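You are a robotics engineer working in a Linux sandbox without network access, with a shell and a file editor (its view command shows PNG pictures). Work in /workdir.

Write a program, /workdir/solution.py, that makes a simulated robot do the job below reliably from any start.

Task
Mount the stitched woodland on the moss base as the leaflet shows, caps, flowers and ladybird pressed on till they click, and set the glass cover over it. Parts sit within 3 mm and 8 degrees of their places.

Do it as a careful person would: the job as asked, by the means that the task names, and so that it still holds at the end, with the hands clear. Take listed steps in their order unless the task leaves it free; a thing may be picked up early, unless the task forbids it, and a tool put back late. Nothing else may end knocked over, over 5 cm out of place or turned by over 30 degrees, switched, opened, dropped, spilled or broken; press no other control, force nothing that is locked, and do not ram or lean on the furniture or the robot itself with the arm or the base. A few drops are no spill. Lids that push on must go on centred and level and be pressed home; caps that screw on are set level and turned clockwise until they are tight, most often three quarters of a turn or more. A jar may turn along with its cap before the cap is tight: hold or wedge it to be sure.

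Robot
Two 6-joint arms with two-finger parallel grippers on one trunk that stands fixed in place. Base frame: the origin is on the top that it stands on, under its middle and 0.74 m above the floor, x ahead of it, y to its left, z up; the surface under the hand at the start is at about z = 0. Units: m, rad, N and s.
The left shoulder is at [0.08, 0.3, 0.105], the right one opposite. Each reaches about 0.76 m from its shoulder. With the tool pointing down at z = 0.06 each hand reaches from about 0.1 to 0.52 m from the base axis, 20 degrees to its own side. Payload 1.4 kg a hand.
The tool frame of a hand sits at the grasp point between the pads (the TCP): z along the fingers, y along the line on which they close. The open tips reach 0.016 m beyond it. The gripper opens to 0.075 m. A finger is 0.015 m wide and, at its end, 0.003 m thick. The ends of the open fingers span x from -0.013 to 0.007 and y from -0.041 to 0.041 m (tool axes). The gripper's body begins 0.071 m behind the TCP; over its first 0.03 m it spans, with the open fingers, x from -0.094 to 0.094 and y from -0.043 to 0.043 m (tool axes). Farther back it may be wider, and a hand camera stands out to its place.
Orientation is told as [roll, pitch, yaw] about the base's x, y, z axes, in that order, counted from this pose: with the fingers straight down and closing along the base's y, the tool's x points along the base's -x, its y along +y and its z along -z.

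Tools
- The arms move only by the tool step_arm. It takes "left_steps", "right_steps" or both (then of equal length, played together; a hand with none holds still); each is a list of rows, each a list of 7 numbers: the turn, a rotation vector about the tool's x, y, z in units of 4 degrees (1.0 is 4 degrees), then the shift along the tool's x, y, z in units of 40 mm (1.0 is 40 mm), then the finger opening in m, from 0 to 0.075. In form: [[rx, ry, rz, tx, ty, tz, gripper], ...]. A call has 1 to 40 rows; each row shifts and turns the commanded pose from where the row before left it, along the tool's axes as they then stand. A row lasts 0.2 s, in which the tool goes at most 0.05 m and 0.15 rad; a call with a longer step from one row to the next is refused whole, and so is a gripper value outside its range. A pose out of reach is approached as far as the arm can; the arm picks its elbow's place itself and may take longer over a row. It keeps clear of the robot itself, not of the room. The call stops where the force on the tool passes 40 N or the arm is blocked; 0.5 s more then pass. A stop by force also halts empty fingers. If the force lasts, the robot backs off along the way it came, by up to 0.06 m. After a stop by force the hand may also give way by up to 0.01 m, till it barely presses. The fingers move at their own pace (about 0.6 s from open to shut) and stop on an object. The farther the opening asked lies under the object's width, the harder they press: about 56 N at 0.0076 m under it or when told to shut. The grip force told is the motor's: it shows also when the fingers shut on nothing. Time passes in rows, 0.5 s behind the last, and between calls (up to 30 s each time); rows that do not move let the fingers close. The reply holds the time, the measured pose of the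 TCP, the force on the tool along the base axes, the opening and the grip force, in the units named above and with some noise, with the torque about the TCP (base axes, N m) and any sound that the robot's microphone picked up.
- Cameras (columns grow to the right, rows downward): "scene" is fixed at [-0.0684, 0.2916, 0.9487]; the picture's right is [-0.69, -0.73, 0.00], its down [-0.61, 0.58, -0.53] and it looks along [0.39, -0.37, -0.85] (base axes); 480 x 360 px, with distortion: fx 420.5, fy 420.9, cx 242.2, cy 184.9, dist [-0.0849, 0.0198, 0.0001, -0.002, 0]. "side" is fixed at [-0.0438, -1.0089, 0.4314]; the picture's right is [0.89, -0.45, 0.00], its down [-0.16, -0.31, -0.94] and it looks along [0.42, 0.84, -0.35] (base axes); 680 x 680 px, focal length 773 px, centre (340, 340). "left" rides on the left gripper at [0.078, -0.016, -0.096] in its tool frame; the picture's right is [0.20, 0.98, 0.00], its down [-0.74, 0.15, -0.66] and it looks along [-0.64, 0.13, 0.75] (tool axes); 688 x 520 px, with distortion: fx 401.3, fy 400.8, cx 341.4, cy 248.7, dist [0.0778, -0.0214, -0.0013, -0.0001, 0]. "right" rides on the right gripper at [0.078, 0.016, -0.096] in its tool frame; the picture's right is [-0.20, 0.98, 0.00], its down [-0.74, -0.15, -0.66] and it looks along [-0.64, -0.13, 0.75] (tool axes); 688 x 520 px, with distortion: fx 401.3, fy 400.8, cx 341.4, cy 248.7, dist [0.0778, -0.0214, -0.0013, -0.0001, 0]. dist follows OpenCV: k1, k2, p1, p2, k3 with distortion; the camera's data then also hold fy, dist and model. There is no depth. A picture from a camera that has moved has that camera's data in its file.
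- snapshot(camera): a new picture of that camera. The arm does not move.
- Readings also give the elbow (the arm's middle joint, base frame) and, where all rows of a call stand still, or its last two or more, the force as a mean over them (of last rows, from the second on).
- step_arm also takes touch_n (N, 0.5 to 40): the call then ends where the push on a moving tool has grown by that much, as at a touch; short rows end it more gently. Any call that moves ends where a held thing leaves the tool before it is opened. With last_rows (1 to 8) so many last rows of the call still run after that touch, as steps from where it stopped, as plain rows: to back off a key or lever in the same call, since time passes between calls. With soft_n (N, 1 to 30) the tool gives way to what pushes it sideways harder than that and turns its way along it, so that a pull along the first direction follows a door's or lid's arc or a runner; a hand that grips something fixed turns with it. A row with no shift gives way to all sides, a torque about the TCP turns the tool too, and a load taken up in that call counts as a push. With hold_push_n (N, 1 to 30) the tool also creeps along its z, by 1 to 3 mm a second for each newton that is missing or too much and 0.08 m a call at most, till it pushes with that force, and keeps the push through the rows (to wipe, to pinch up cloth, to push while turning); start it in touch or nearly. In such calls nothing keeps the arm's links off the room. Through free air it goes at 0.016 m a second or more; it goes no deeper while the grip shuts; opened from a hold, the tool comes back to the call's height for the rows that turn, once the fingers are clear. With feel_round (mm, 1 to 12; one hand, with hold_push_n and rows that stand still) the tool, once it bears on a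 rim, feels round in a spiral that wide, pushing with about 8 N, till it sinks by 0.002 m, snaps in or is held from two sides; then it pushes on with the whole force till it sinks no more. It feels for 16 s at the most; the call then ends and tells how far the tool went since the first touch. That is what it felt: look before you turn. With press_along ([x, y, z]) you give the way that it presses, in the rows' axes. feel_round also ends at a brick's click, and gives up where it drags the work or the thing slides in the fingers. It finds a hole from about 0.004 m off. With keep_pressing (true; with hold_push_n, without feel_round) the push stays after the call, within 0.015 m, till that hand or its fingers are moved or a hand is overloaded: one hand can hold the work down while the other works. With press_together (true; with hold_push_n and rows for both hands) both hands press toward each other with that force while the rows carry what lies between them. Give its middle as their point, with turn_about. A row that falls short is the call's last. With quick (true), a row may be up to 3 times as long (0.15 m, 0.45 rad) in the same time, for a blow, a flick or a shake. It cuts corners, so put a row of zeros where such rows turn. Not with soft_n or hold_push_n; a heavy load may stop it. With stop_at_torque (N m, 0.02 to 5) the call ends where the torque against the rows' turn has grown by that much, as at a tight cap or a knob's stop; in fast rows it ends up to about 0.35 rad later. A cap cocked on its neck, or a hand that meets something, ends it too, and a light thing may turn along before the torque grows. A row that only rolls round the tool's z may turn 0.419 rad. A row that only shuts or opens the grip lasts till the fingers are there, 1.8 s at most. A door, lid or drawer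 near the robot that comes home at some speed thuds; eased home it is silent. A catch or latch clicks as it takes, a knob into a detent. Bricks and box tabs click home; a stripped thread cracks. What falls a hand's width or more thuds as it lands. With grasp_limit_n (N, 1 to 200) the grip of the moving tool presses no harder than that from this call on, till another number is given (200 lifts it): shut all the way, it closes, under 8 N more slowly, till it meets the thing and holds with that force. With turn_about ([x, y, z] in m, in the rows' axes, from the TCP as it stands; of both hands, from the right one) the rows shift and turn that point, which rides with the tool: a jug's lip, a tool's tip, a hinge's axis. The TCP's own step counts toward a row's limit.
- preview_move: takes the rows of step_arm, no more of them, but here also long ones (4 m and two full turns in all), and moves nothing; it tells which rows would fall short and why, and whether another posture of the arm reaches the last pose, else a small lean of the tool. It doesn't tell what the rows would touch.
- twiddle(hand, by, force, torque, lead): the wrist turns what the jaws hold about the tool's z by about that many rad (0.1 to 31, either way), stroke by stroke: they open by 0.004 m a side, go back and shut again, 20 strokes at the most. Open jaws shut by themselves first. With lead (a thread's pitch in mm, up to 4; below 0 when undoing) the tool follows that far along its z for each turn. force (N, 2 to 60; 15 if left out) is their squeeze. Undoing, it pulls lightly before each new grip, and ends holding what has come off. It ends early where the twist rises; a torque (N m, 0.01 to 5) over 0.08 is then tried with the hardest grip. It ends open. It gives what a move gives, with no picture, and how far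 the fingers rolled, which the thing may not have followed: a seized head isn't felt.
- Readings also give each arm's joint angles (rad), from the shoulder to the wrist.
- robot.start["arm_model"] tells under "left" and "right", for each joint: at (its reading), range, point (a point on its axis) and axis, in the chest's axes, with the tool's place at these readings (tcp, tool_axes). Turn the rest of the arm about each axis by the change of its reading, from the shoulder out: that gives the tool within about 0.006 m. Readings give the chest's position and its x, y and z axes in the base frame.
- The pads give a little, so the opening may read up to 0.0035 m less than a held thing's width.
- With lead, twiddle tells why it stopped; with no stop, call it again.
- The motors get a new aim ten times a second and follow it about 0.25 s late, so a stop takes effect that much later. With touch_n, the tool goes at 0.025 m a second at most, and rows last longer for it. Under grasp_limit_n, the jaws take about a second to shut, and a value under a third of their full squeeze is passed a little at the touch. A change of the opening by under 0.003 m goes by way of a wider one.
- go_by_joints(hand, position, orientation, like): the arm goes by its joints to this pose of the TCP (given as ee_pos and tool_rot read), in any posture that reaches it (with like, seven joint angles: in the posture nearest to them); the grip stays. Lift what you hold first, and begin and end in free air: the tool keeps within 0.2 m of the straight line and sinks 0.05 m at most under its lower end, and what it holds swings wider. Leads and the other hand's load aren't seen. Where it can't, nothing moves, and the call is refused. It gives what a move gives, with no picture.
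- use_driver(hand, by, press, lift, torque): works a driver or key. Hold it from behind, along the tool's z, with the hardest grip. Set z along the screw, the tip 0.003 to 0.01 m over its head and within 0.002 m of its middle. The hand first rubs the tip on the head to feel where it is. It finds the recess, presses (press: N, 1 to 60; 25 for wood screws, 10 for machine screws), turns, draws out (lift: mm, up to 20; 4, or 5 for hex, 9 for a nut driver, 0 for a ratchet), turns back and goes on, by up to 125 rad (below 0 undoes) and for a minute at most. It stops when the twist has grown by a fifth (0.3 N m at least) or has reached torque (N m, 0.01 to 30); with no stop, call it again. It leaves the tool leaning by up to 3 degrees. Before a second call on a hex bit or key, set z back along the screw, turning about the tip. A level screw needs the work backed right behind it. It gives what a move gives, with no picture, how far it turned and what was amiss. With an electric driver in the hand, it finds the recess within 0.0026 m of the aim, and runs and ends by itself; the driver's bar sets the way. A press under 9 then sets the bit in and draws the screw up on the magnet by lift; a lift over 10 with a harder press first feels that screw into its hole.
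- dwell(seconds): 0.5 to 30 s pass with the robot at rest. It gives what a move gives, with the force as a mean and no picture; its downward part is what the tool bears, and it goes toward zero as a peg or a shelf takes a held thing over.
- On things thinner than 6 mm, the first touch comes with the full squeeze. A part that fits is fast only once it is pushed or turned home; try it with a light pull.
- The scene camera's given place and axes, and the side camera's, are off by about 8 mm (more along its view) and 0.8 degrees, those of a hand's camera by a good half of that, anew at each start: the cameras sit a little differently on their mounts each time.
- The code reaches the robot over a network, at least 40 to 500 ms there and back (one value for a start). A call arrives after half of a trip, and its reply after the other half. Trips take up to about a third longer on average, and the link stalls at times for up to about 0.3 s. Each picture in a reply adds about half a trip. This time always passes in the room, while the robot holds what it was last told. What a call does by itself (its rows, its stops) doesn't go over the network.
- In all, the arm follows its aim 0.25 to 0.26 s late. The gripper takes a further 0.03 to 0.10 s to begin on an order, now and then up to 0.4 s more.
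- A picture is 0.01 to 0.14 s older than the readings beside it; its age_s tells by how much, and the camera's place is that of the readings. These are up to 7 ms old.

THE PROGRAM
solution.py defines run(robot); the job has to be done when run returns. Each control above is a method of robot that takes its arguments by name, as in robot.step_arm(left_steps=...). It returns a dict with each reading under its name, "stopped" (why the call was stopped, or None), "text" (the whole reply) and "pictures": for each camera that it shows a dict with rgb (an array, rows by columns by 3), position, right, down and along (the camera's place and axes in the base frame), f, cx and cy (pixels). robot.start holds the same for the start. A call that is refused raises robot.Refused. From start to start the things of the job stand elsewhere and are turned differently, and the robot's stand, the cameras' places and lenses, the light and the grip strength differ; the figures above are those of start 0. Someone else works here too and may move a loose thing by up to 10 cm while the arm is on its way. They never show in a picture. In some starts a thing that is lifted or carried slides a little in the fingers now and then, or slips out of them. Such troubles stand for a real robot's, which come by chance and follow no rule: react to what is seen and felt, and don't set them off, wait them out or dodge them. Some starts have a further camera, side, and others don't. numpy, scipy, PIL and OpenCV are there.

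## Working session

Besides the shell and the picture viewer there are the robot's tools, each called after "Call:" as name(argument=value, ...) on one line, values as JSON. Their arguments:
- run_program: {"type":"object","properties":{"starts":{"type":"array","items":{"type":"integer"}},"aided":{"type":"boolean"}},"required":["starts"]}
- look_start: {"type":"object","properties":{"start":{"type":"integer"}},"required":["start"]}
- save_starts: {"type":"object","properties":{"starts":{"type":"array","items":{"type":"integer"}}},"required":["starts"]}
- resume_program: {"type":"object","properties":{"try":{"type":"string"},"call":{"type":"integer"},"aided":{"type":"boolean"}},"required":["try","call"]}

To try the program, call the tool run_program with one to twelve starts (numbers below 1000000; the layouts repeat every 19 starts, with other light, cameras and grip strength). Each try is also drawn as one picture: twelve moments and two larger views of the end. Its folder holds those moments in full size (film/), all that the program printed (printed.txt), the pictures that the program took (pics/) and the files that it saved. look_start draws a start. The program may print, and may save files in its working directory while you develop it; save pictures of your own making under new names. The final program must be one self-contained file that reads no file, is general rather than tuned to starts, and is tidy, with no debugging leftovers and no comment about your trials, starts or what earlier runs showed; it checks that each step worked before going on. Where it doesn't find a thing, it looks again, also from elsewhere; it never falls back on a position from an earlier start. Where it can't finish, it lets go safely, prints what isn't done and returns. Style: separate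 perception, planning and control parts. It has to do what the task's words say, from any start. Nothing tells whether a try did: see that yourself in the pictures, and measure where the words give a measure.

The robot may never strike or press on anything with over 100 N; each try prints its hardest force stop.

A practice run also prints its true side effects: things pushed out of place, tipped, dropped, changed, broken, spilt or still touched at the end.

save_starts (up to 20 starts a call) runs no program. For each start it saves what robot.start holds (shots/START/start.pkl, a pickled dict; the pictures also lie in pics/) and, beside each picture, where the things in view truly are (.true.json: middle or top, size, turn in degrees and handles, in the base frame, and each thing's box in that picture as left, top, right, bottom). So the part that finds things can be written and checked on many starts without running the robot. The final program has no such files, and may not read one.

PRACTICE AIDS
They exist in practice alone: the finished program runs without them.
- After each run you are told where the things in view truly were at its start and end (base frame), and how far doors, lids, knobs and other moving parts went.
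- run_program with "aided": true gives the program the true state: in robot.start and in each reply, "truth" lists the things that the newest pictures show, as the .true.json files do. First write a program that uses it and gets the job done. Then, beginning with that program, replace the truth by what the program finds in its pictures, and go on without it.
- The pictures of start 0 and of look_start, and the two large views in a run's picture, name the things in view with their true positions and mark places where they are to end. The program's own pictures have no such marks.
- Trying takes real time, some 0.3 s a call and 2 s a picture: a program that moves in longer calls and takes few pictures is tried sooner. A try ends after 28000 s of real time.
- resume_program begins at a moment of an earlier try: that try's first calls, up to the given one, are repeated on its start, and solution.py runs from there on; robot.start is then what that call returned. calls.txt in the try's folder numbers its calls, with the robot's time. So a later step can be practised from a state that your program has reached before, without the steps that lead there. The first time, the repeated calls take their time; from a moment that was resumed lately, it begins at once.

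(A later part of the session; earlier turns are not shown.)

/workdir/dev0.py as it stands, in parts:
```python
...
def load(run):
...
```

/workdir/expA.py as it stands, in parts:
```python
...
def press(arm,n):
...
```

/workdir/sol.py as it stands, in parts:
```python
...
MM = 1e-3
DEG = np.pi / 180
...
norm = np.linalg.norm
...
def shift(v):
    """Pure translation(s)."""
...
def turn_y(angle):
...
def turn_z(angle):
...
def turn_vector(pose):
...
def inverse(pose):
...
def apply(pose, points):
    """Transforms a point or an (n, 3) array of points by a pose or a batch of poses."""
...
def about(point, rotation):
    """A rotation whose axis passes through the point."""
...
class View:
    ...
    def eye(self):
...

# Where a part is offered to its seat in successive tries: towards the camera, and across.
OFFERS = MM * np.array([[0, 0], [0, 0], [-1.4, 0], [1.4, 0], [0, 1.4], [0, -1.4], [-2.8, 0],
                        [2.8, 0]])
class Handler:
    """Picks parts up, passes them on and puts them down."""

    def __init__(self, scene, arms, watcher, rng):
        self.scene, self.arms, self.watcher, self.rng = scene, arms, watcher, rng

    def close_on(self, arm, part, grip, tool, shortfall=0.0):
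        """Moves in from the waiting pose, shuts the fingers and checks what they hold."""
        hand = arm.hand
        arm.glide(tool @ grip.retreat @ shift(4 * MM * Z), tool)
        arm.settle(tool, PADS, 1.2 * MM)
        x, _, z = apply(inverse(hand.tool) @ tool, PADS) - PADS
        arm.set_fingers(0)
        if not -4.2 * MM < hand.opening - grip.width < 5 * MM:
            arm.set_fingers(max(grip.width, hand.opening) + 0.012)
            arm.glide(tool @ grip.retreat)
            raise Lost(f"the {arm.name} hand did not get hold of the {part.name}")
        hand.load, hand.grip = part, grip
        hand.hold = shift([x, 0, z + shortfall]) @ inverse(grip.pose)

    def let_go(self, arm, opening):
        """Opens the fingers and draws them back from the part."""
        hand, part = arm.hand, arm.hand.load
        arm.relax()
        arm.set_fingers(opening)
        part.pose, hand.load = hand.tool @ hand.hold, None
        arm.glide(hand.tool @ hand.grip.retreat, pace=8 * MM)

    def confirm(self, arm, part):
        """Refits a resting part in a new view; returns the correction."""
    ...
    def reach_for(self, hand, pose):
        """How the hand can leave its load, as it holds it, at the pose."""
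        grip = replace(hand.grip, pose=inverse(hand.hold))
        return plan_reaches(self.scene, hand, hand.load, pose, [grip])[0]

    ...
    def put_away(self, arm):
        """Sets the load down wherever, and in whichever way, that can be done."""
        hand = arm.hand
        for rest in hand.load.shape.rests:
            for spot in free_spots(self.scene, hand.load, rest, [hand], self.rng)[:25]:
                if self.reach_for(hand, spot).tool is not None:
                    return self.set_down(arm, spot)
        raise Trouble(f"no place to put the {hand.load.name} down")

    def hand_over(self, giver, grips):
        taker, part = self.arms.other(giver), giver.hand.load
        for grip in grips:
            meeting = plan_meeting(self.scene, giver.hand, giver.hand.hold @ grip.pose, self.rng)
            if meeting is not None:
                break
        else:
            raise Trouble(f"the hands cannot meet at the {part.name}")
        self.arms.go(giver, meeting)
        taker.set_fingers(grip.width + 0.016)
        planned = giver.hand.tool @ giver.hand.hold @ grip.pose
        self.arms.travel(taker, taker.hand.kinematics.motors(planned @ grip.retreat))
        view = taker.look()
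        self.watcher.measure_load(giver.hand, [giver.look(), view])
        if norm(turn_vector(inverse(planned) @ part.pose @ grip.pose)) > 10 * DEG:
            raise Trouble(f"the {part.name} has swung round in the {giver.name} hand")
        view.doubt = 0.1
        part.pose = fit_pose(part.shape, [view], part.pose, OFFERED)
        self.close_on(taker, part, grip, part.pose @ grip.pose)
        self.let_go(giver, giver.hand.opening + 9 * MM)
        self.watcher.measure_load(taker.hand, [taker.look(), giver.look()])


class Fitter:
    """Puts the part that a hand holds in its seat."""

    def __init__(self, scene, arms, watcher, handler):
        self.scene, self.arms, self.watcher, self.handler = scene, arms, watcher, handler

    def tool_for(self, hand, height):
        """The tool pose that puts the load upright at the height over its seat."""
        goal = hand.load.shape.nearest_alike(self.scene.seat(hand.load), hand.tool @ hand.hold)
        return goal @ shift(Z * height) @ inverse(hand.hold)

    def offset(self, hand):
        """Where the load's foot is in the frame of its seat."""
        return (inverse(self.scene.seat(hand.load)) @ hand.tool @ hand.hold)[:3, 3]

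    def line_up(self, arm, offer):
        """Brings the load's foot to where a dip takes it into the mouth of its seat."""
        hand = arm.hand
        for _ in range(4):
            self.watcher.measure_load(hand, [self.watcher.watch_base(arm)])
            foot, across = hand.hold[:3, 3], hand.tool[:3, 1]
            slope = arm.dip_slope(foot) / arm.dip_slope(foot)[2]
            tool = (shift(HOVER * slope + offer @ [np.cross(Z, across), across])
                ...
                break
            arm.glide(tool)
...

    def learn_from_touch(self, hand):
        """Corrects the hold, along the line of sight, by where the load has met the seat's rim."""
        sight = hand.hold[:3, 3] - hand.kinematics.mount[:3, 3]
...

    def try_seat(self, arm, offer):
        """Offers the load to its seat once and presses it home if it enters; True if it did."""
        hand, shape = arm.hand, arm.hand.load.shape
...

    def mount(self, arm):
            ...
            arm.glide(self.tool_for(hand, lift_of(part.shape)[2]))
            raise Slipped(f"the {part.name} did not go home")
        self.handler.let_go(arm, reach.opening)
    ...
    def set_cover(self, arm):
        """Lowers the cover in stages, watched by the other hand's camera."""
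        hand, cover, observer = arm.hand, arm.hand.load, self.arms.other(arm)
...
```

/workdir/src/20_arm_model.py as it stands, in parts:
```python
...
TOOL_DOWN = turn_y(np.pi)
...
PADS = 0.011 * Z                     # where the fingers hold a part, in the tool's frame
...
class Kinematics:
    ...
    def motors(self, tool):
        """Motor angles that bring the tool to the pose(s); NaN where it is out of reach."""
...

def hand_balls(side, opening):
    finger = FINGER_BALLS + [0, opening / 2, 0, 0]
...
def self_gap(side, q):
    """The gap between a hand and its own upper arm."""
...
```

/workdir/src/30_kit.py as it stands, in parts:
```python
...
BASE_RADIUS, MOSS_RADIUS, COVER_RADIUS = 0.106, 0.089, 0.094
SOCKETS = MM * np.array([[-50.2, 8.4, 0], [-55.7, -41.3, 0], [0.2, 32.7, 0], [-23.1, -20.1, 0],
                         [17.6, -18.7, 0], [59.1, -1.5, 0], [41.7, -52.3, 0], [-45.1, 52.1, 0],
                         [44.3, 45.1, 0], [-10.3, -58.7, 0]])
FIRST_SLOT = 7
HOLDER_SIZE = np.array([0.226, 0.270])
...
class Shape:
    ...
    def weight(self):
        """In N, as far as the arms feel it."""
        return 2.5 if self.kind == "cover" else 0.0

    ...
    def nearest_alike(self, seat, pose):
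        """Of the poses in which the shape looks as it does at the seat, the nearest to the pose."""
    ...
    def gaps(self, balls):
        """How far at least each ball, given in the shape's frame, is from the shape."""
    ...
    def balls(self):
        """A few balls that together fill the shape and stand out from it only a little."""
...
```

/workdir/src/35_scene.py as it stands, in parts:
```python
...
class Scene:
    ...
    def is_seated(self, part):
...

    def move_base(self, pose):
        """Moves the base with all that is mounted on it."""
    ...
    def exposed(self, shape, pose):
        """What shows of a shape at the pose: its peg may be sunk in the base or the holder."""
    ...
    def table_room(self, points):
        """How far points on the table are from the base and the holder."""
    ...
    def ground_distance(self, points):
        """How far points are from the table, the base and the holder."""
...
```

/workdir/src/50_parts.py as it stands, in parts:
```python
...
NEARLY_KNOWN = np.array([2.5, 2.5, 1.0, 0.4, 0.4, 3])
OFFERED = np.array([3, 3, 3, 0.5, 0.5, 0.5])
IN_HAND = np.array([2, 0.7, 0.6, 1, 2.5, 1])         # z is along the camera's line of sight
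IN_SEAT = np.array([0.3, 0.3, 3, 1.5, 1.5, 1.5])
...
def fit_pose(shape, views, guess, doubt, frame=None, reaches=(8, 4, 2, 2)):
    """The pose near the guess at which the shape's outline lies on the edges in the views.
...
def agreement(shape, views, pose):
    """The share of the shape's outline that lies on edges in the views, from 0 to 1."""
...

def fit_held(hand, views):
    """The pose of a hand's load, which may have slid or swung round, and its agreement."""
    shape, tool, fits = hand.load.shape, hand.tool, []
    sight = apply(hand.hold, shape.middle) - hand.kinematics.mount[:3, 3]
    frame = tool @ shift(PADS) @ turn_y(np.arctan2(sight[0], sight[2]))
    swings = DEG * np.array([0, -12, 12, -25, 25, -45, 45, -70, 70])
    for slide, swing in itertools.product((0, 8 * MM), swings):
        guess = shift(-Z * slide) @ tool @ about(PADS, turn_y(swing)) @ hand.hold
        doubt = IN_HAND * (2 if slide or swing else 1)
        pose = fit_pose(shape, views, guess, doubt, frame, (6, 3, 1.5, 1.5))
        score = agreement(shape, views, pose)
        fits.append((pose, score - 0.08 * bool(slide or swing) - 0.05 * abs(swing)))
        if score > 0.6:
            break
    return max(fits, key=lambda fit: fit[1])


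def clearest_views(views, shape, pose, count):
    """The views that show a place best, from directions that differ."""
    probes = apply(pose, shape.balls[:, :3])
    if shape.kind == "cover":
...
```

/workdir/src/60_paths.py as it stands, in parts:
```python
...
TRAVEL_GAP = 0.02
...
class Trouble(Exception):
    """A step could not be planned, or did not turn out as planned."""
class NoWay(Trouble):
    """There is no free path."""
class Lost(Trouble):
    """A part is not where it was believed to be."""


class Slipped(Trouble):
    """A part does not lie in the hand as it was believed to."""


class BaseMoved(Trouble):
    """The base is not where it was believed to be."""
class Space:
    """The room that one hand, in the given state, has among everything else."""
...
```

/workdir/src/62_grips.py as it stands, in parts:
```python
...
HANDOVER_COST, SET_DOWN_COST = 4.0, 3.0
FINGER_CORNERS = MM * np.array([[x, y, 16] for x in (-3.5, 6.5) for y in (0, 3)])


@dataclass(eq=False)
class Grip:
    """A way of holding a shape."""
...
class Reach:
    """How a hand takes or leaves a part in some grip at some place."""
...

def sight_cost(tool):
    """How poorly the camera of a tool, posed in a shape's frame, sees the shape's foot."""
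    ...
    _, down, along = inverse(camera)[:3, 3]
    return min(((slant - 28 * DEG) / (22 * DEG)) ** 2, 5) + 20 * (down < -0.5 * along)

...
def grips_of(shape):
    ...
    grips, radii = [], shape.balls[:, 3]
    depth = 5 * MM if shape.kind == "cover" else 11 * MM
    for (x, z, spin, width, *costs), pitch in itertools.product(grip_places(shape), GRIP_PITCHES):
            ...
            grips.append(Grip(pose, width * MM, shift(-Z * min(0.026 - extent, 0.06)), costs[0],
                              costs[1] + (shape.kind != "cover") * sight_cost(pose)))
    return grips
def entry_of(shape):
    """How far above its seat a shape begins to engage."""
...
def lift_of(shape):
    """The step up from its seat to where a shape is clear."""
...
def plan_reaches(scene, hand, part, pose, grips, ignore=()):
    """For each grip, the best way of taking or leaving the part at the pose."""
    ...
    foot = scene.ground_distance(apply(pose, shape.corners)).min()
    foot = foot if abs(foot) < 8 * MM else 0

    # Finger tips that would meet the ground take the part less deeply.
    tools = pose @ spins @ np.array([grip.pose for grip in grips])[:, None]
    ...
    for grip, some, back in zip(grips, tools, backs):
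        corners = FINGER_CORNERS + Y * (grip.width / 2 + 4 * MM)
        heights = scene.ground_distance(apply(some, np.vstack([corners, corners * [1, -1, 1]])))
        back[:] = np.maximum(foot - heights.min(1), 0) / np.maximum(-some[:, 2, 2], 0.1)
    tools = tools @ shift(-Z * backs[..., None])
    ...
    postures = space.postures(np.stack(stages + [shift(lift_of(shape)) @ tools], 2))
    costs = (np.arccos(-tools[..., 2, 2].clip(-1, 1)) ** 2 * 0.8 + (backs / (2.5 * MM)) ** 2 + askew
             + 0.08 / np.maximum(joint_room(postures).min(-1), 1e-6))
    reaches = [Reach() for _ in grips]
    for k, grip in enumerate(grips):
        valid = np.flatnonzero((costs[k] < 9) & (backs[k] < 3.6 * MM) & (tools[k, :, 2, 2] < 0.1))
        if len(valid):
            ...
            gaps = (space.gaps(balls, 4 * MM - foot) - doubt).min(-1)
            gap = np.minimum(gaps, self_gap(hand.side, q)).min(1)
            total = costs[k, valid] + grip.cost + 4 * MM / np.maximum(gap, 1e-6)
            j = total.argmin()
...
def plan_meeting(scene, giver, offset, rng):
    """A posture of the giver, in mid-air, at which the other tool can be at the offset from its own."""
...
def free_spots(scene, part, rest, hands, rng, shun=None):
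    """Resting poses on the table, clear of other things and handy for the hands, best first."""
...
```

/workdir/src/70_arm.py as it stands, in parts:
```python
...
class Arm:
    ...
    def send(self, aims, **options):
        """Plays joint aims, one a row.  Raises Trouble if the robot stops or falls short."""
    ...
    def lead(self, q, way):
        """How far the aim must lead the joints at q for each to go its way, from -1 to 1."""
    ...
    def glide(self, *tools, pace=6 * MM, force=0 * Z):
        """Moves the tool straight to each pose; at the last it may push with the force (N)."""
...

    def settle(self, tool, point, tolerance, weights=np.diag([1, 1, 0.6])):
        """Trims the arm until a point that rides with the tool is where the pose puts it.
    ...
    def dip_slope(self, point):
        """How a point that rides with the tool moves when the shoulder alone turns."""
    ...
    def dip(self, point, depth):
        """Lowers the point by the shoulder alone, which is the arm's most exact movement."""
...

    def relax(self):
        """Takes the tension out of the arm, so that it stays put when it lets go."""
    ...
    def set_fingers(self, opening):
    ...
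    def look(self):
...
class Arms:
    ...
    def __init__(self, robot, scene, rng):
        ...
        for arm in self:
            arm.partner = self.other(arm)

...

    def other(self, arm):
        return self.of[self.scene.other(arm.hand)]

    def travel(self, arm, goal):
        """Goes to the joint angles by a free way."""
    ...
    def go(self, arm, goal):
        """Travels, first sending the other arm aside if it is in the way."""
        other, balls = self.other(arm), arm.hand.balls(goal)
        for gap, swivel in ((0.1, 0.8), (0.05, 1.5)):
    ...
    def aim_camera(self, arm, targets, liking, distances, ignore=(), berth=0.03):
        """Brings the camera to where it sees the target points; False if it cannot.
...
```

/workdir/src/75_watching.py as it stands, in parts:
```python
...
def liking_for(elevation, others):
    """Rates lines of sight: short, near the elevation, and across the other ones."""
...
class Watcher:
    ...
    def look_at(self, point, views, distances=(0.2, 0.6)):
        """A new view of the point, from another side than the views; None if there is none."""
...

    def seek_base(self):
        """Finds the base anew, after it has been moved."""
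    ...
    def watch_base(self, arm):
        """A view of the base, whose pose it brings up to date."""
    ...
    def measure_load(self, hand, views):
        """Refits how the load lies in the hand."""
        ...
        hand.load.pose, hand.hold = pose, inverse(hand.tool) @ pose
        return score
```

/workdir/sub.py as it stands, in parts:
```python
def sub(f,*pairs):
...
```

View /workdir/v/a.png

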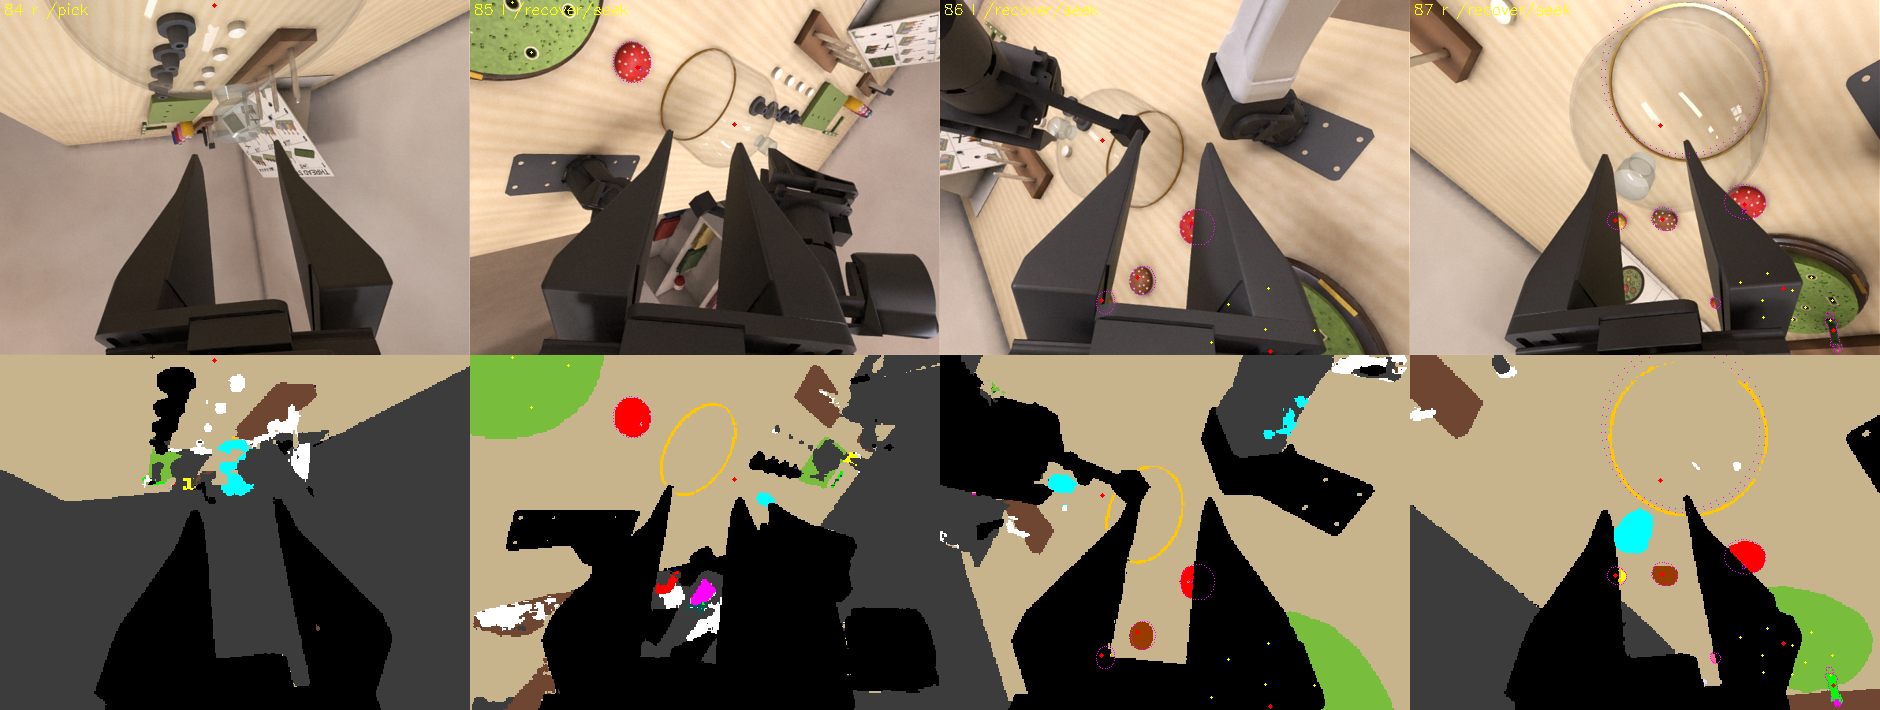

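```bash
cd /workdir; cat > src/80_skills.py <<'E'
# =============================================================================================
# Control: handling the parts
# =============================================================================================

HOVER = 4 * MM                       # how far over its seat's mouth a part is lined up

# Where a part is offered to its seat in successive tries: towards the camera, and across.
OFFERS = MM * np.array([[0, 0], [0, 0], [0, 0], [-1.8, 0], [1.8, 0], [0, 1.8], [0, -1.8]])


class Handler:
    """Picks parts up, passes them on and puts them down."""

    def __init__(self, scene, arms, watcher, rng):
        self.scene, self.arms, self.watcher, self.rng = scene, arms, watcher, rng

    def move_in(self, arm, part, grip, tool):
        """Moves the open fingers round a resting part; returns the tool pose at which to shut.

        Beside a low part the tips feel for the ground, which tells the part's height best.
        """
        hand, tips = arm.hand, finger_corners(arm.fingers)
        ground = apply(part.pose, part.shape.corners)[:, 2].min()
        over = apply(tool, tips)[:, 2].min() - ground
        way = [tool @ grip.retreat @ shift(4 * MM * Z), tool]
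        if over > 8 * MM or self.scene.is_engaged(part):
            arm.glide(*way)
            return tool
        arm.glide(*way, shift(-Z * (over + 7 * MM)) @ tool)
        higher = apply(hand.tool, tips)[:, 2].min() + 0.5 * MM - ground
        if higher > 7 * MM:
            arm.glide(tool @ grip.retreat)
            raise Lost(f"the {arm.name} hand came down on something beside the {part.name}")
        return shift(Z * higher) @ tool

    def close_on(self, arm, part, grip, tool, shortfall=0.0):
        """Shuts the fingers at the tool pose and checks what they hold."""
        hand = arm.hand
        arm.settle(tool, PADS, 1.4 * MM)
        x, _, z = apply(inverse(hand.tool) @ tool, PADS) - PADS
        arm.set_fingers(0)
        if not -4.2 * MM < hand.opening - grip.width < 5 * MM:
            arm.set_fingers(max(grip.width, hand.opening) + 0.012)
            arm.glide(tool @ grip.retreat)
            raise Lost(f"the {arm.name} hand did not get hold of the {part.name}")
        hand.load, hand.grip = part, grip
        hand.hold = shift([x, 0, z + shortfall]) @ inverse(grip.pose)

    def let_go(self, arm, opening):
        """Opens the fingers and draws them back from the part."""
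        hand, part = arm.hand, arm.hand.load
        arm.relax()
        arm.set_fingers(opening)
        part.pose, hand.load = hand.tool @ hand.hold, None
        arm.glide(hand.tool @ hand.grip.retreat, pace=8 * MM)

    def pick(self, arm, part, grip, reach):
        """Takes hold of the part and lifts it, unless it is already partly in its seat."""
        hand, cover = arm.hand, self.scene.part("cover")
        before = part.pose
        if not cover.mounted and cover.pose is not None \
                and norm(reach.tool[:2, 3] - cover.pose[:2, 3]) < COVER_RADIUS + 0.15:
            self.watcher.check_on(cover)
        arm.set_fingers(reach.opening)
        self.arms.go(arm, hand.kinematics.motors(reach.tool @ grip.retreat))
        if part is not cover:
            self.watcher.confirm(part, arm.look())
        tool = self.move_in(arm, part, grip, part.pose @ inverse(before) @ reach.tool)
        self.close_on(arm, part, grip, tool, reach.shortfall)
        if not self.scene.is_engaged(part):
            arm.glide(shift(lift_of(part.shape)) @ hand.tool, pace=8 * MM)
            part.pose = hand.tool @ hand.hold
            if part is not cover:
                self.watcher.measure_load(hand, [arm.look()])

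    def reach_for(self, hand, pose):
        """How the hand can leave its load, as it holds it, at the pose."""
        grip = replace(hand.grip, pose=inverse(hand.hold))
        reach = plan_reaches(self.scene, hand, hand.load, pose, [grip])[0]
        if reach.tool is None:
            raise NoWay(f"no room for the {hand.name} hand to put the {hand.load.name} down")
        return reach

    def carry_over(self, arm, reach):
        hand = arm.hand
        self.arms.go(arm, hand.kinematics.motors(shift(lift_of(hand.load.shape)) @ reach.tool))

    def lower(self, arm, reach):
        """Leaves the load on the table, and looks how it has come to lie."""
        hand, part = arm.hand, arm.hand.load
        self.carry_over(arm, reach)
        arm.glide(shift(6 * MM * Z) @ reach.tool, shift(-4 * MM * Z) @ reach.tool)
        self.let_go(arm, reach.opening)
        part.pose = shift(-Z * apply(part.pose, part.shape.corners)[:, 2].min()) @ part.pose
        if part.shape.kind == "cover":
            self.watcher.check_on(part)
        else:
            self.watcher.confirm(part, arm.look())

    def set_down(self, arm, spot):
        self.lower(arm, self.reach_for(arm.hand, spot))

    def put_away(self, arm):
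        """Sets the load down wherever, and in whichever way, that can be done."""
        hand, part = arm.hand, arm.hand.load
        for rest in part.shape.rests:
            for spot in free_spots(self.scene, part, rest, [hand], self.rng)[:15]:
                with suppress(NoWay):
                    return self.set_down(arm, spot)
        self.lower(arm, plan_release(self.scene, hand, self.rng))
        raise Lost(f"the {part.name} had to be left to topple")

    def hand_over(self, giver, grips):
        taker, part = giver.partner, giver.hand.load
        for grip in grips:
            meeting = plan_meeting(self.scene, giver.hand, giver.hand.hold @ grip.pose, self.rng)
            if meeting is not None:
                break
        else:
            raise Trouble(f"the hands cannot meet at the {part.name}")
        self.arms.go(giver, meeting)
        taker.set_fingers(grip.width + 0.016)
        planned = giver.hand.tool @ giver.hand.hold @ grip.pose
        self.arms.travel(taker, taker.hand.kinematics.motors(planned @ grip.retreat))
        view = taker.look()
        self.watcher.measure_load(giver.hand, [giver.look(), view])
        if norm(turn_vector(inverse(planned) @ part.pose @ grip.pose)) > 10 * DEG:
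            raise Trouble(f"the {part.name} has swung round in the {giver.name} hand")
        view.doubt = 0.1
        tool = fit_pose(part.shape, [view], part.pose, OFFERED) @ grip.pose
        taker.glide(tool @ grip.retreat @ shift(4 * MM * Z), tool)
        self.close_on(taker, part, grip, tool)
        self.let_go(giver, giver.hand.opening + 9 * MM)
        self.watcher.measure_load(taker.hand, [taker.look(), giver.look()])


class Fitter:
    """Puts the part that a hand holds in its seat."""

    def __init__(self, scene, arms, watcher, handler):
        self.scene, self.arms, self.watcher, self.handler = scene, arms, watcher, handler

    def tool_for(self, hand, height):
        """The tool pose that puts the load upright at the height over its seat."""
        goal = hand.load.shape.nearest_alike(self.scene.seat(hand.load), hand.tool @ hand.hold)
        return goal @ shift(Z * height) @ inverse(hand.hold)

    def offset(self, hand):
        """Where the load's foot is in the frame of its seat."""
        return (inverse(self.scene.seat(hand.load)) @ hand.tool @ hand.hold)[:3, 3]

    def line_up(self, arm, offer):
        """Brings the load's foot to where a dip takes it into the mouth of its seat."""
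        hand = arm.hand
        for _ in range(4):
            self.watcher.measure_load(hand, [self.watcher.watch_base(arm)])
            foot, across = hand.hold[:3, 3], hand.tool[:3, 1]
            slope = arm.dip_slope(foot) / arm.dip_slope(foot)[2]
            tool = (shift(HOVER * slope + offer @ [np.cross(Z, across), across])
                    @ self.tool_for(hand, entry_of(hand.load.shape)))
            if norm(apply(tool - hand.tool, foot)) < 5 * MM \
                    and norm(turn_vector(inverse(tool) @ hand.tool)) < 3 * DEG:
                break
            arm.glide(tool)
        arm.settle(tool, foot, 0.45 * MM, np.eye(3) - 0.9 * np.outer(slope, Z))

    def learn_from_touch(self, hand):
        """Corrects the hold, along the line of sight, by where the load has met the seat's rim."""
        sight = hand.hold[:3, 3] - hand.kinematics.mount[:3, 3]
        too_high = np.clip(self.offset(hand)[2] - entry_of(hand.load.shape), -6 * MM, 6 * MM)
        hand.hold = shift(-sight * too_high / (hand.tool[2, :3] @ sight)) @ hand.hold

    def try_seat(self, arm, offer):
        """Offers the load to its seat once and presses it home if it enters; True if it did."""
        hand, shape = arm.hand, arm.hand.load.shape
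        self.line_up(arm, offer)
        foot, entry, arm.clicked = hand.hold[:3, 3], entry_of(shape), False
        arm.dip(foot, self.offset(hand)[2] - entry + 9 * MM)
        arm.press(LIGHT_PUSH, 2)
        self.watcher.watch_base(arm)
        if not shape.has_peg or self.offset(hand)[2] < entry / 2:
            arm.press(FIRM_PUSH, 1)
            if shape.has_peg or arm.clicked:
                return True
            self.watcher.watch_base(arm)
        self.learn_from_touch(hand)
        arm.relax()
        arm.dip(foot, -HOVER - 2 * MM)
        return False

    def mount(self, arm):
        hand, part = arm.hand, arm.hand.load
        reach = self.handler.reach_for(hand, self.scene.seat(part))
        if self.scene.is_engaged(part):
            arm.press(FIRM_PUSH, 3)
        else:
            self.handler.carry_over(arm, reach)
            if not any(self.try_seat(arm, offer) for offer in OFFERS):
                arm.glide(self.tool_for(hand, lift_of(part.shape)[2]))
                raise Slipped(f"the {part.name} did not go home")
        self.handler.let_go(arm, reach.opening)
        part.pose = part.shape.nearest_alike(self.scene.seat(part), part.pose)
        part.mounted = True
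        self.watcher.check_seated(part, self.watcher.watch_base(arm))

    def post(self, observer):
        """Sends an arm to where it sees the base and the space over it."""
        lines, middle = [], self.scene.base[:3, 3]
        observer.set_fingers(0)
        for elevation in (0.75, 0.9, 0.6, 0.9):
            if self.arms.aim_camera(observer, middle + [0 * Z, 0.08 * Z], liking_for(elevation, lines),
                                    (0.3, 0.7), self.scene.parts, 0.06):
                lines.append(observer.hand.tool[:3, 3] - middle)
                with suppress(BaseMoved):
                    return self.watcher.watch_base(observer)
        raise BaseMoved("the moss base does not show under the cover")

    def centre_cover(self, arm, tolerance):
        """Brings the cover level and over its seat, at the height where it hangs."""
        hand = arm.hand
        for _ in range(4):
            self.watcher.measure_cover(hand, arm.partner.look())
            level = self.tool_for(hand, self.offset(hand)[2])
            crooked = norm(turn_vector(inverse(level) @ hand.tool)) > 2 * DEG
            if norm(self.offset(hand)[:2]) < tolerance and not crooked:
                return
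            if crooked or norm(self.offset(hand)[:2]) > 5 * MM:
                arm.glide(level)
            arm.settle(level, hand.hold[:3, 3], 0.7 * MM, np.diag([1, 1, 0.1]))

    def set_cover(self, arm):
        """Lowers the cover in stages, watched by the other hand's camera."""
        hand, cover = arm.hand, arm.hand.load
        reach = self.handler.reach_for(hand, self.scene.seat(cover))
        self.handler.carry_over(arm, reach)
        self.post(arm.partner)
        for height in (0.075, 0.028, 0.009):
            self.centre_cover(arm, 1.5 * MM + 0.02 * height)
            arm.glide(self.tool_for(hand, height))
        for tries_left in (3, 2, 1, 0):
            self.centre_cover(arm, 1.2 * MM)
            arm.glide(self.tool_for(hand, 0), pace=3 * MM, force=-Z * (cover.shape.weight + 2))
            self.watcher.measure_cover(hand, arm.partner.look())
            if norm(self.offset(hand)) < 2.2 * MM or not tries_left:
                break
            arm.glide(shift(0.01 * Z) @ hand.tool)
        self.handler.let_go(arm, reach.opening)
        self.watcher.check_seated(cover, arm.partner.look())


E
cat > tmp/e.py <<'E'
import sys;sys.path.insert(0,'/workdir')
from sub import sub
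sub('80_skills.py',('''
# Where a part is offered''','''LIGHT_PUSH, FIRM_PUSH = 13, 25       # N

# Where a part is offered'''))
sub('30_kit.py',
('SOCKETS = MM','FIRST_SLOT','''SOCKETS = MM * np.array([[-47.9, 7.8, 0], [-53.4, -41.9, 0], [2.5, 32.1, 0], [-20.8, -20.7, 0],
                         [19.9, -19.3, 0], [61.4, -2.1, 0], [44.0, -52.9, 0], [-42.8, 51.5, 0],
                         [46.6, 44.5, 0], [-8.0, -59.3, 0]])
'''),
('return 2.5 if self.kind','return 4.2 if self.kind'))
sub('35_scene.py',
('''    def move_base(''','''    def is_engaged(self, part):
        """Whether the part's peg is in its socket, or its socket on the stud, at least some way."""
        pose = inverse(self.seat(part)) @ part.pose
        return (norm(pose[:2, 3]) < 4 * MM and abs(pose[2, 3]) < 9 * MM and pose[2, 2] > 0.94
                and part.shape.kind != "cover")

    def move_base('''))
sub('50_parts.py',
('IN_HAND = ','IN_SEAT','''IN_HAND = np.array([2.5, 1, 0.1, 1, 2.5, 1])         # along the tool's axes
HANGING = np.array([8, 8, 4, 2, 2, 0.1])
'''),
('def fit_held','def clearest_views','''def fit_held(hand, views):
    """The pose of a hand's load, which may have slid or swung round, and its agreement.

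    The outline of a squat part hardly shows how it is turned, so that is taken on trust.
    """
    shape, tool, fits = hand.load.shape, hand.tool, []
    squat = shape.height < 0.04
    swings = DEG * np.array([0] if squat else [0, -12, 12, -25, 25, -45, 45, -70, 70])
    for slide, swing in itertools.product((0, 8 * MM), swings):
        guess = shift(-Z * slide) @ tool @ about(PADS, turn_y(swing)) @ hand.hold
        doubt = IN_HAND * np.repeat([1, 0.15 if squat else 1], 3) + bool(slide or swing)
        pose = fit_pose(shape, views, guess, doubt, tool @ shift(PADS), (6, 3, 1.5, 1.5))
        score = agreement(shape, views, pose)
        fits.append((pose, score - 0.12 * bool(slide or swing) - 0.05 * abs(swing)))
        if fits[-1][1] > 0.5:
            break
    return max(fits, key=lambda fit: fit[1])


'''))
sub('62_grips.py',
('FINGER_CORNERS = MM * np.array([[x, y, 16] for x in (-3.5, 6.5) for y in (0, 3)])\n',''),
('def sight_cost(tool):','def sight_cost(tool, best_slant):'),
('(slant - 28 * DEG)','(slant - best_slant)'),
('''    depth = 5 * MM if''','''    slant = DEG * (28 if shape.height > 0.04 else 18)
    depth = 5 * MM if'''),
('sight_cost(pose)','sight_cost(pose, slant)'),
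('''        corners = FINGER_CORNERS + Y * (grip.width / 2 + 4 * MM)
        heights = scene.ground_distance(apply(some, np.vstack([corners, corners * [1, -1, 1]])))
''','''        heights = scene.ground_distance(apply(some, finger_corners(grip.width + 8 * MM)))
'''),
('''    foot = foot if abs(foot) < 8 * MM else 0
''','''    foot = foot if abs(foot) < 8 * MM else 0
    leeway = 3 * MM * (hand.load is part)            # a hold is never quite the planned one
'''),
('(backs[k] < 3.6 * MM) & (tools[k, :, 2, 2] < 0.1))','(backs[k] < 3.6 * MM + leeway)\n                               & (tools[k, :, 2, 2] < 0.1))'),
('self_gap(hand.side, q)).min(1)\n','self_gap(hand.side, q)).min(1) + leeway\n'),
('(backs / (2.5 * MM)) ** 2 + askew\n             + 0.08','askew\n             + (backs / (2.5 * MM + leeway)) ** 2\n             + 0.08'),
('''@dataclass
class Route:''','''def plan_release(scene, hand, rng):
    """Where a hand that cannot bring its load to rest leaves it with the shortest way to fall."""
    count, shape, space = 2000, hand.load.shape, Space(scene, hand, other=None)
    opening = hand.opening + 0.012
    tools = (shift(rng.uniform([0.15, -0.6, 0], [0.5, 0.6, 0], (count, 3)))
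             @ turn_z(rng.uniform(-np.pi, np.pi, count)) @ turn_y(rng.uniform(0, 1.2, count))
             @ turn_z(rng.uniform(-np.pi, np.pi, count)) @ TOOL_DOWN)
    corners = np.vstack([apply(hand.hold, shape.corners), finger_corners(opening)])
    tools = shift(-Z * apply(tools, corners)[..., 2:].min(1)) @ tools
    middles = apply(tools @ hand.hold, shape.middle)
    postures = space.postures(np.stack([tools, tools @ hand.grip.retreat,
                                        shift(lift_of(shape)) @ tools], 1))
    for k in np.argsort(middles[:, 2] - np.minimum(scene.table_room(middles), shape.height)):
        if not np.isnan(postures[k]).any() \\
                and space.gaps(hand.balls(postures[k]), 0.03).min() > TRAVEL_GAP:
            return Reach(0.0, tools[k], opening)
    raise NoWay(f"no place to put the {hand.load.name} down")


@dataclass
class Route:'''))
sub('20_arm_model.py',('''def hand_balls(''','''def finger_corners(opening):
    return np.array([[x, side * (opening / 2 + y), 16 * MM]
                     for x in (-3.5 * MM, 6.5 * MM) for y in (0, 3 * MM) for side in (1, -1)])


def hand_balls('''))
sub('70_arm.py',
('weights=np.diag([1, 1, 0.6])','weights=np.eye(3)'),
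('''    def relax(self):''','''    def press(self, force, rounds):
        """Presses down with the force (N), while the wrist wiggles round so that nothing jams."""
        strain = self.strain(self.hand.q, -Z * force)
        way = np.clip(strain / (4 * MM), -1, 1) * [0, 1, 1, 0, 0, 0]
        goal = self.motors + strain + self.lead(self.motors, way)
        share = np.linspace(0, 1, 6 * rounds + 2)[1:, None]
        aims = self.aim + (goal - self.aim) * np.minimum(1.3 * share, 1)
        circle = np.sin(2 * np.pi * rounds * share + [np.pi / 2, 0]) * [0.045, 0.037]
        aims[:, 3:5] += circle * np.minimum(2 * np.sin(np.pi * share), 1)
        self.send(aims)

    def relax(self):'''),
('''    def other(self, arm):
        return self.of[self.scene.other(arm.hand)]

''',''),
('arm.partner = self.other(arm)','arm.partner = self.of[scene.other(arm.hand)]'),
('other, balls = self.other(arm),','other, balls = arm.partner,'))
sub('75_watching.py',
('''    def seek_base(self):''','''    def confirm(self, part, view):
        """Refits a resting part in a new view."""
        shape = self.scene.exposed(part.shape, part.pose)
        seen = fit_pose(shape, [view], part.pose, NEARLY_KNOWN)
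        if agreement(shape, [view], seen) < 0.35:
            raise Lost(f"the {part.name} is not where it was", part)
        part.pose = seen

    def check_on(self, part):
        """Goes to see whether a resting part is still there."""
        view = self.look_at(part.pose[:3, 3], [], (0.25, 0.6))
        if view:
            self.confirm(part, view)

    def check_seated(self, part, view):
        """Makes sure that a part that has been let go sits in its place."""
        shape, view.doubt = part.shape.without_peg, 0.3
        doubt = HANGING if shape.kind == "cover" else IN_SEAT
        seat = part.shape.nearest_alike(self.scene.seat(part), part.pose)
        part.pose = fit_pose(shape, [view], seat, doubt, seat, (4, 2, 1.5))
        part.mounted = agreement(shape, [view], part.pose) > 0.25 and self.scene.is_seated(part)
        if not part.mounted:
            raise Lost(f"the {part.name} does not sit in its place", part)
        part.pose = fit_pose(shape, [view], seat, doubt * [1, 1, 0.05, 1, 1, 1], seat, (3, 1.5))

    def seek_base(self):'''),
('''        return score
''','''        return score

    def measure_cover(self, hand, view):
        """Refits, in a view from the other hand, how the cover hangs in this one."""
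        cover = hand.load
        pose = fit_pose(cover.shape, [view], hand.tool @ hand.hold, HANGING,
                        reaches=(16, 12, 8, 4, 2, 2))
        if agreement(cover.shape, [view], pose) < 0.2:
            raise Slipped("the cover does not hang as it should")
        cover.pose, hand.hold = pose, inverse(hand.tool) @ pose
'''))
sub('60_paths.py',
('''    """A part is not where it was believed to be."""
''','''    """A part is not where it was believed to be."""

    def __init__(self, message, part):
        super().__init__(message)
        self.part = part
'''))
sub('80_skills.py',
('beside the {part.name}")','by the {part.name}", part)'),
('get hold of the {part.name}")','get hold of the {part.name}", part)'),
('left to topple")','left to topple", part)'))
E
python3 tmp/e.py; python3 build.py; tail -2 tmp/chain2.log
```

```text
5500 987 0.2004
5750 1041 0.1883
```

```bash
cd /workdir && tail -3 tmp/chain2.log && ls && wc -l src/*.py && ls runs | tail -5 && df -h . | tail -1
```

```text
5500 987 0.2004
5750 1041 0.1883
6000 1088 0.1941
CC.pkl
FREE.pkl
PP.pkl
S.npy
__pycache__
build.py
cache
cal1.pkl
cal1.py
cal2.py
cal3.py
cal4.py
cal5.py
cal6.py
calm.py
close.py
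dev0.py
devrun.py
dry.py
expA.py
fake.py
frozen1
frozen2
kin.py
lib0.py
mont.py
nn
ov.py
pics
pk.py
plot.py
rl.py
runs
shots
sol.py
solution.py
src
start0
sub.py
surv.py
sv.py
sv2.py
t1.py
t10.py
t11.py
t12.py
t13.py
t2.py
t3.py
t4.py
t5.py
t6.py
t7.py
t8.py
t9.py
t_aim.py
t_aim2.py
t_aim3.py
t_aim4.py
t_aim5.py
t_aim6.py
t_aim7.py
t_aim8.py
t_b.py
t_cal.py
t_ctr.py
t_find.py
t_free.py
t_g.py
t_g2.py
t_h.py
t_hit.py
t_inf.py
t_l0.py
t_l1.py
t_mv.py
t_mv2.py
t_pa.py
t_q.py
t_route.py
t_seg.py
t_slide.py
t_terms.py
t_tip.py
t_w.py
tmp
topmap.py
traces.py
truth.py
ts.py
tt.py
tv.sh
v
vis0.py
vw.py
    21 src/00_head.py
   121 src/10_geometry.py
   170 src/20_arm_model.py
   228 src/30_kit.py
   150 src/35_scene.py
    78 src/38_segmenter.py
   118 src/40_views.py
   213 src/45_calibration.py
   246 src/50_parts.py
   155 src/52_surroundings.py
   183 src/60_paths.py
   302 src/62_grips.py
   254 src/70_arm.py
   179 src/75_watching.py
   251 src/80_skills.py
   129 src/90_job.py
  1450 src/99_weights.py
  4248 total
015_start10
015_start15
015_start2
015_start8
015_start9
/dev/vda        252G  8.3G   73G  11% /
```

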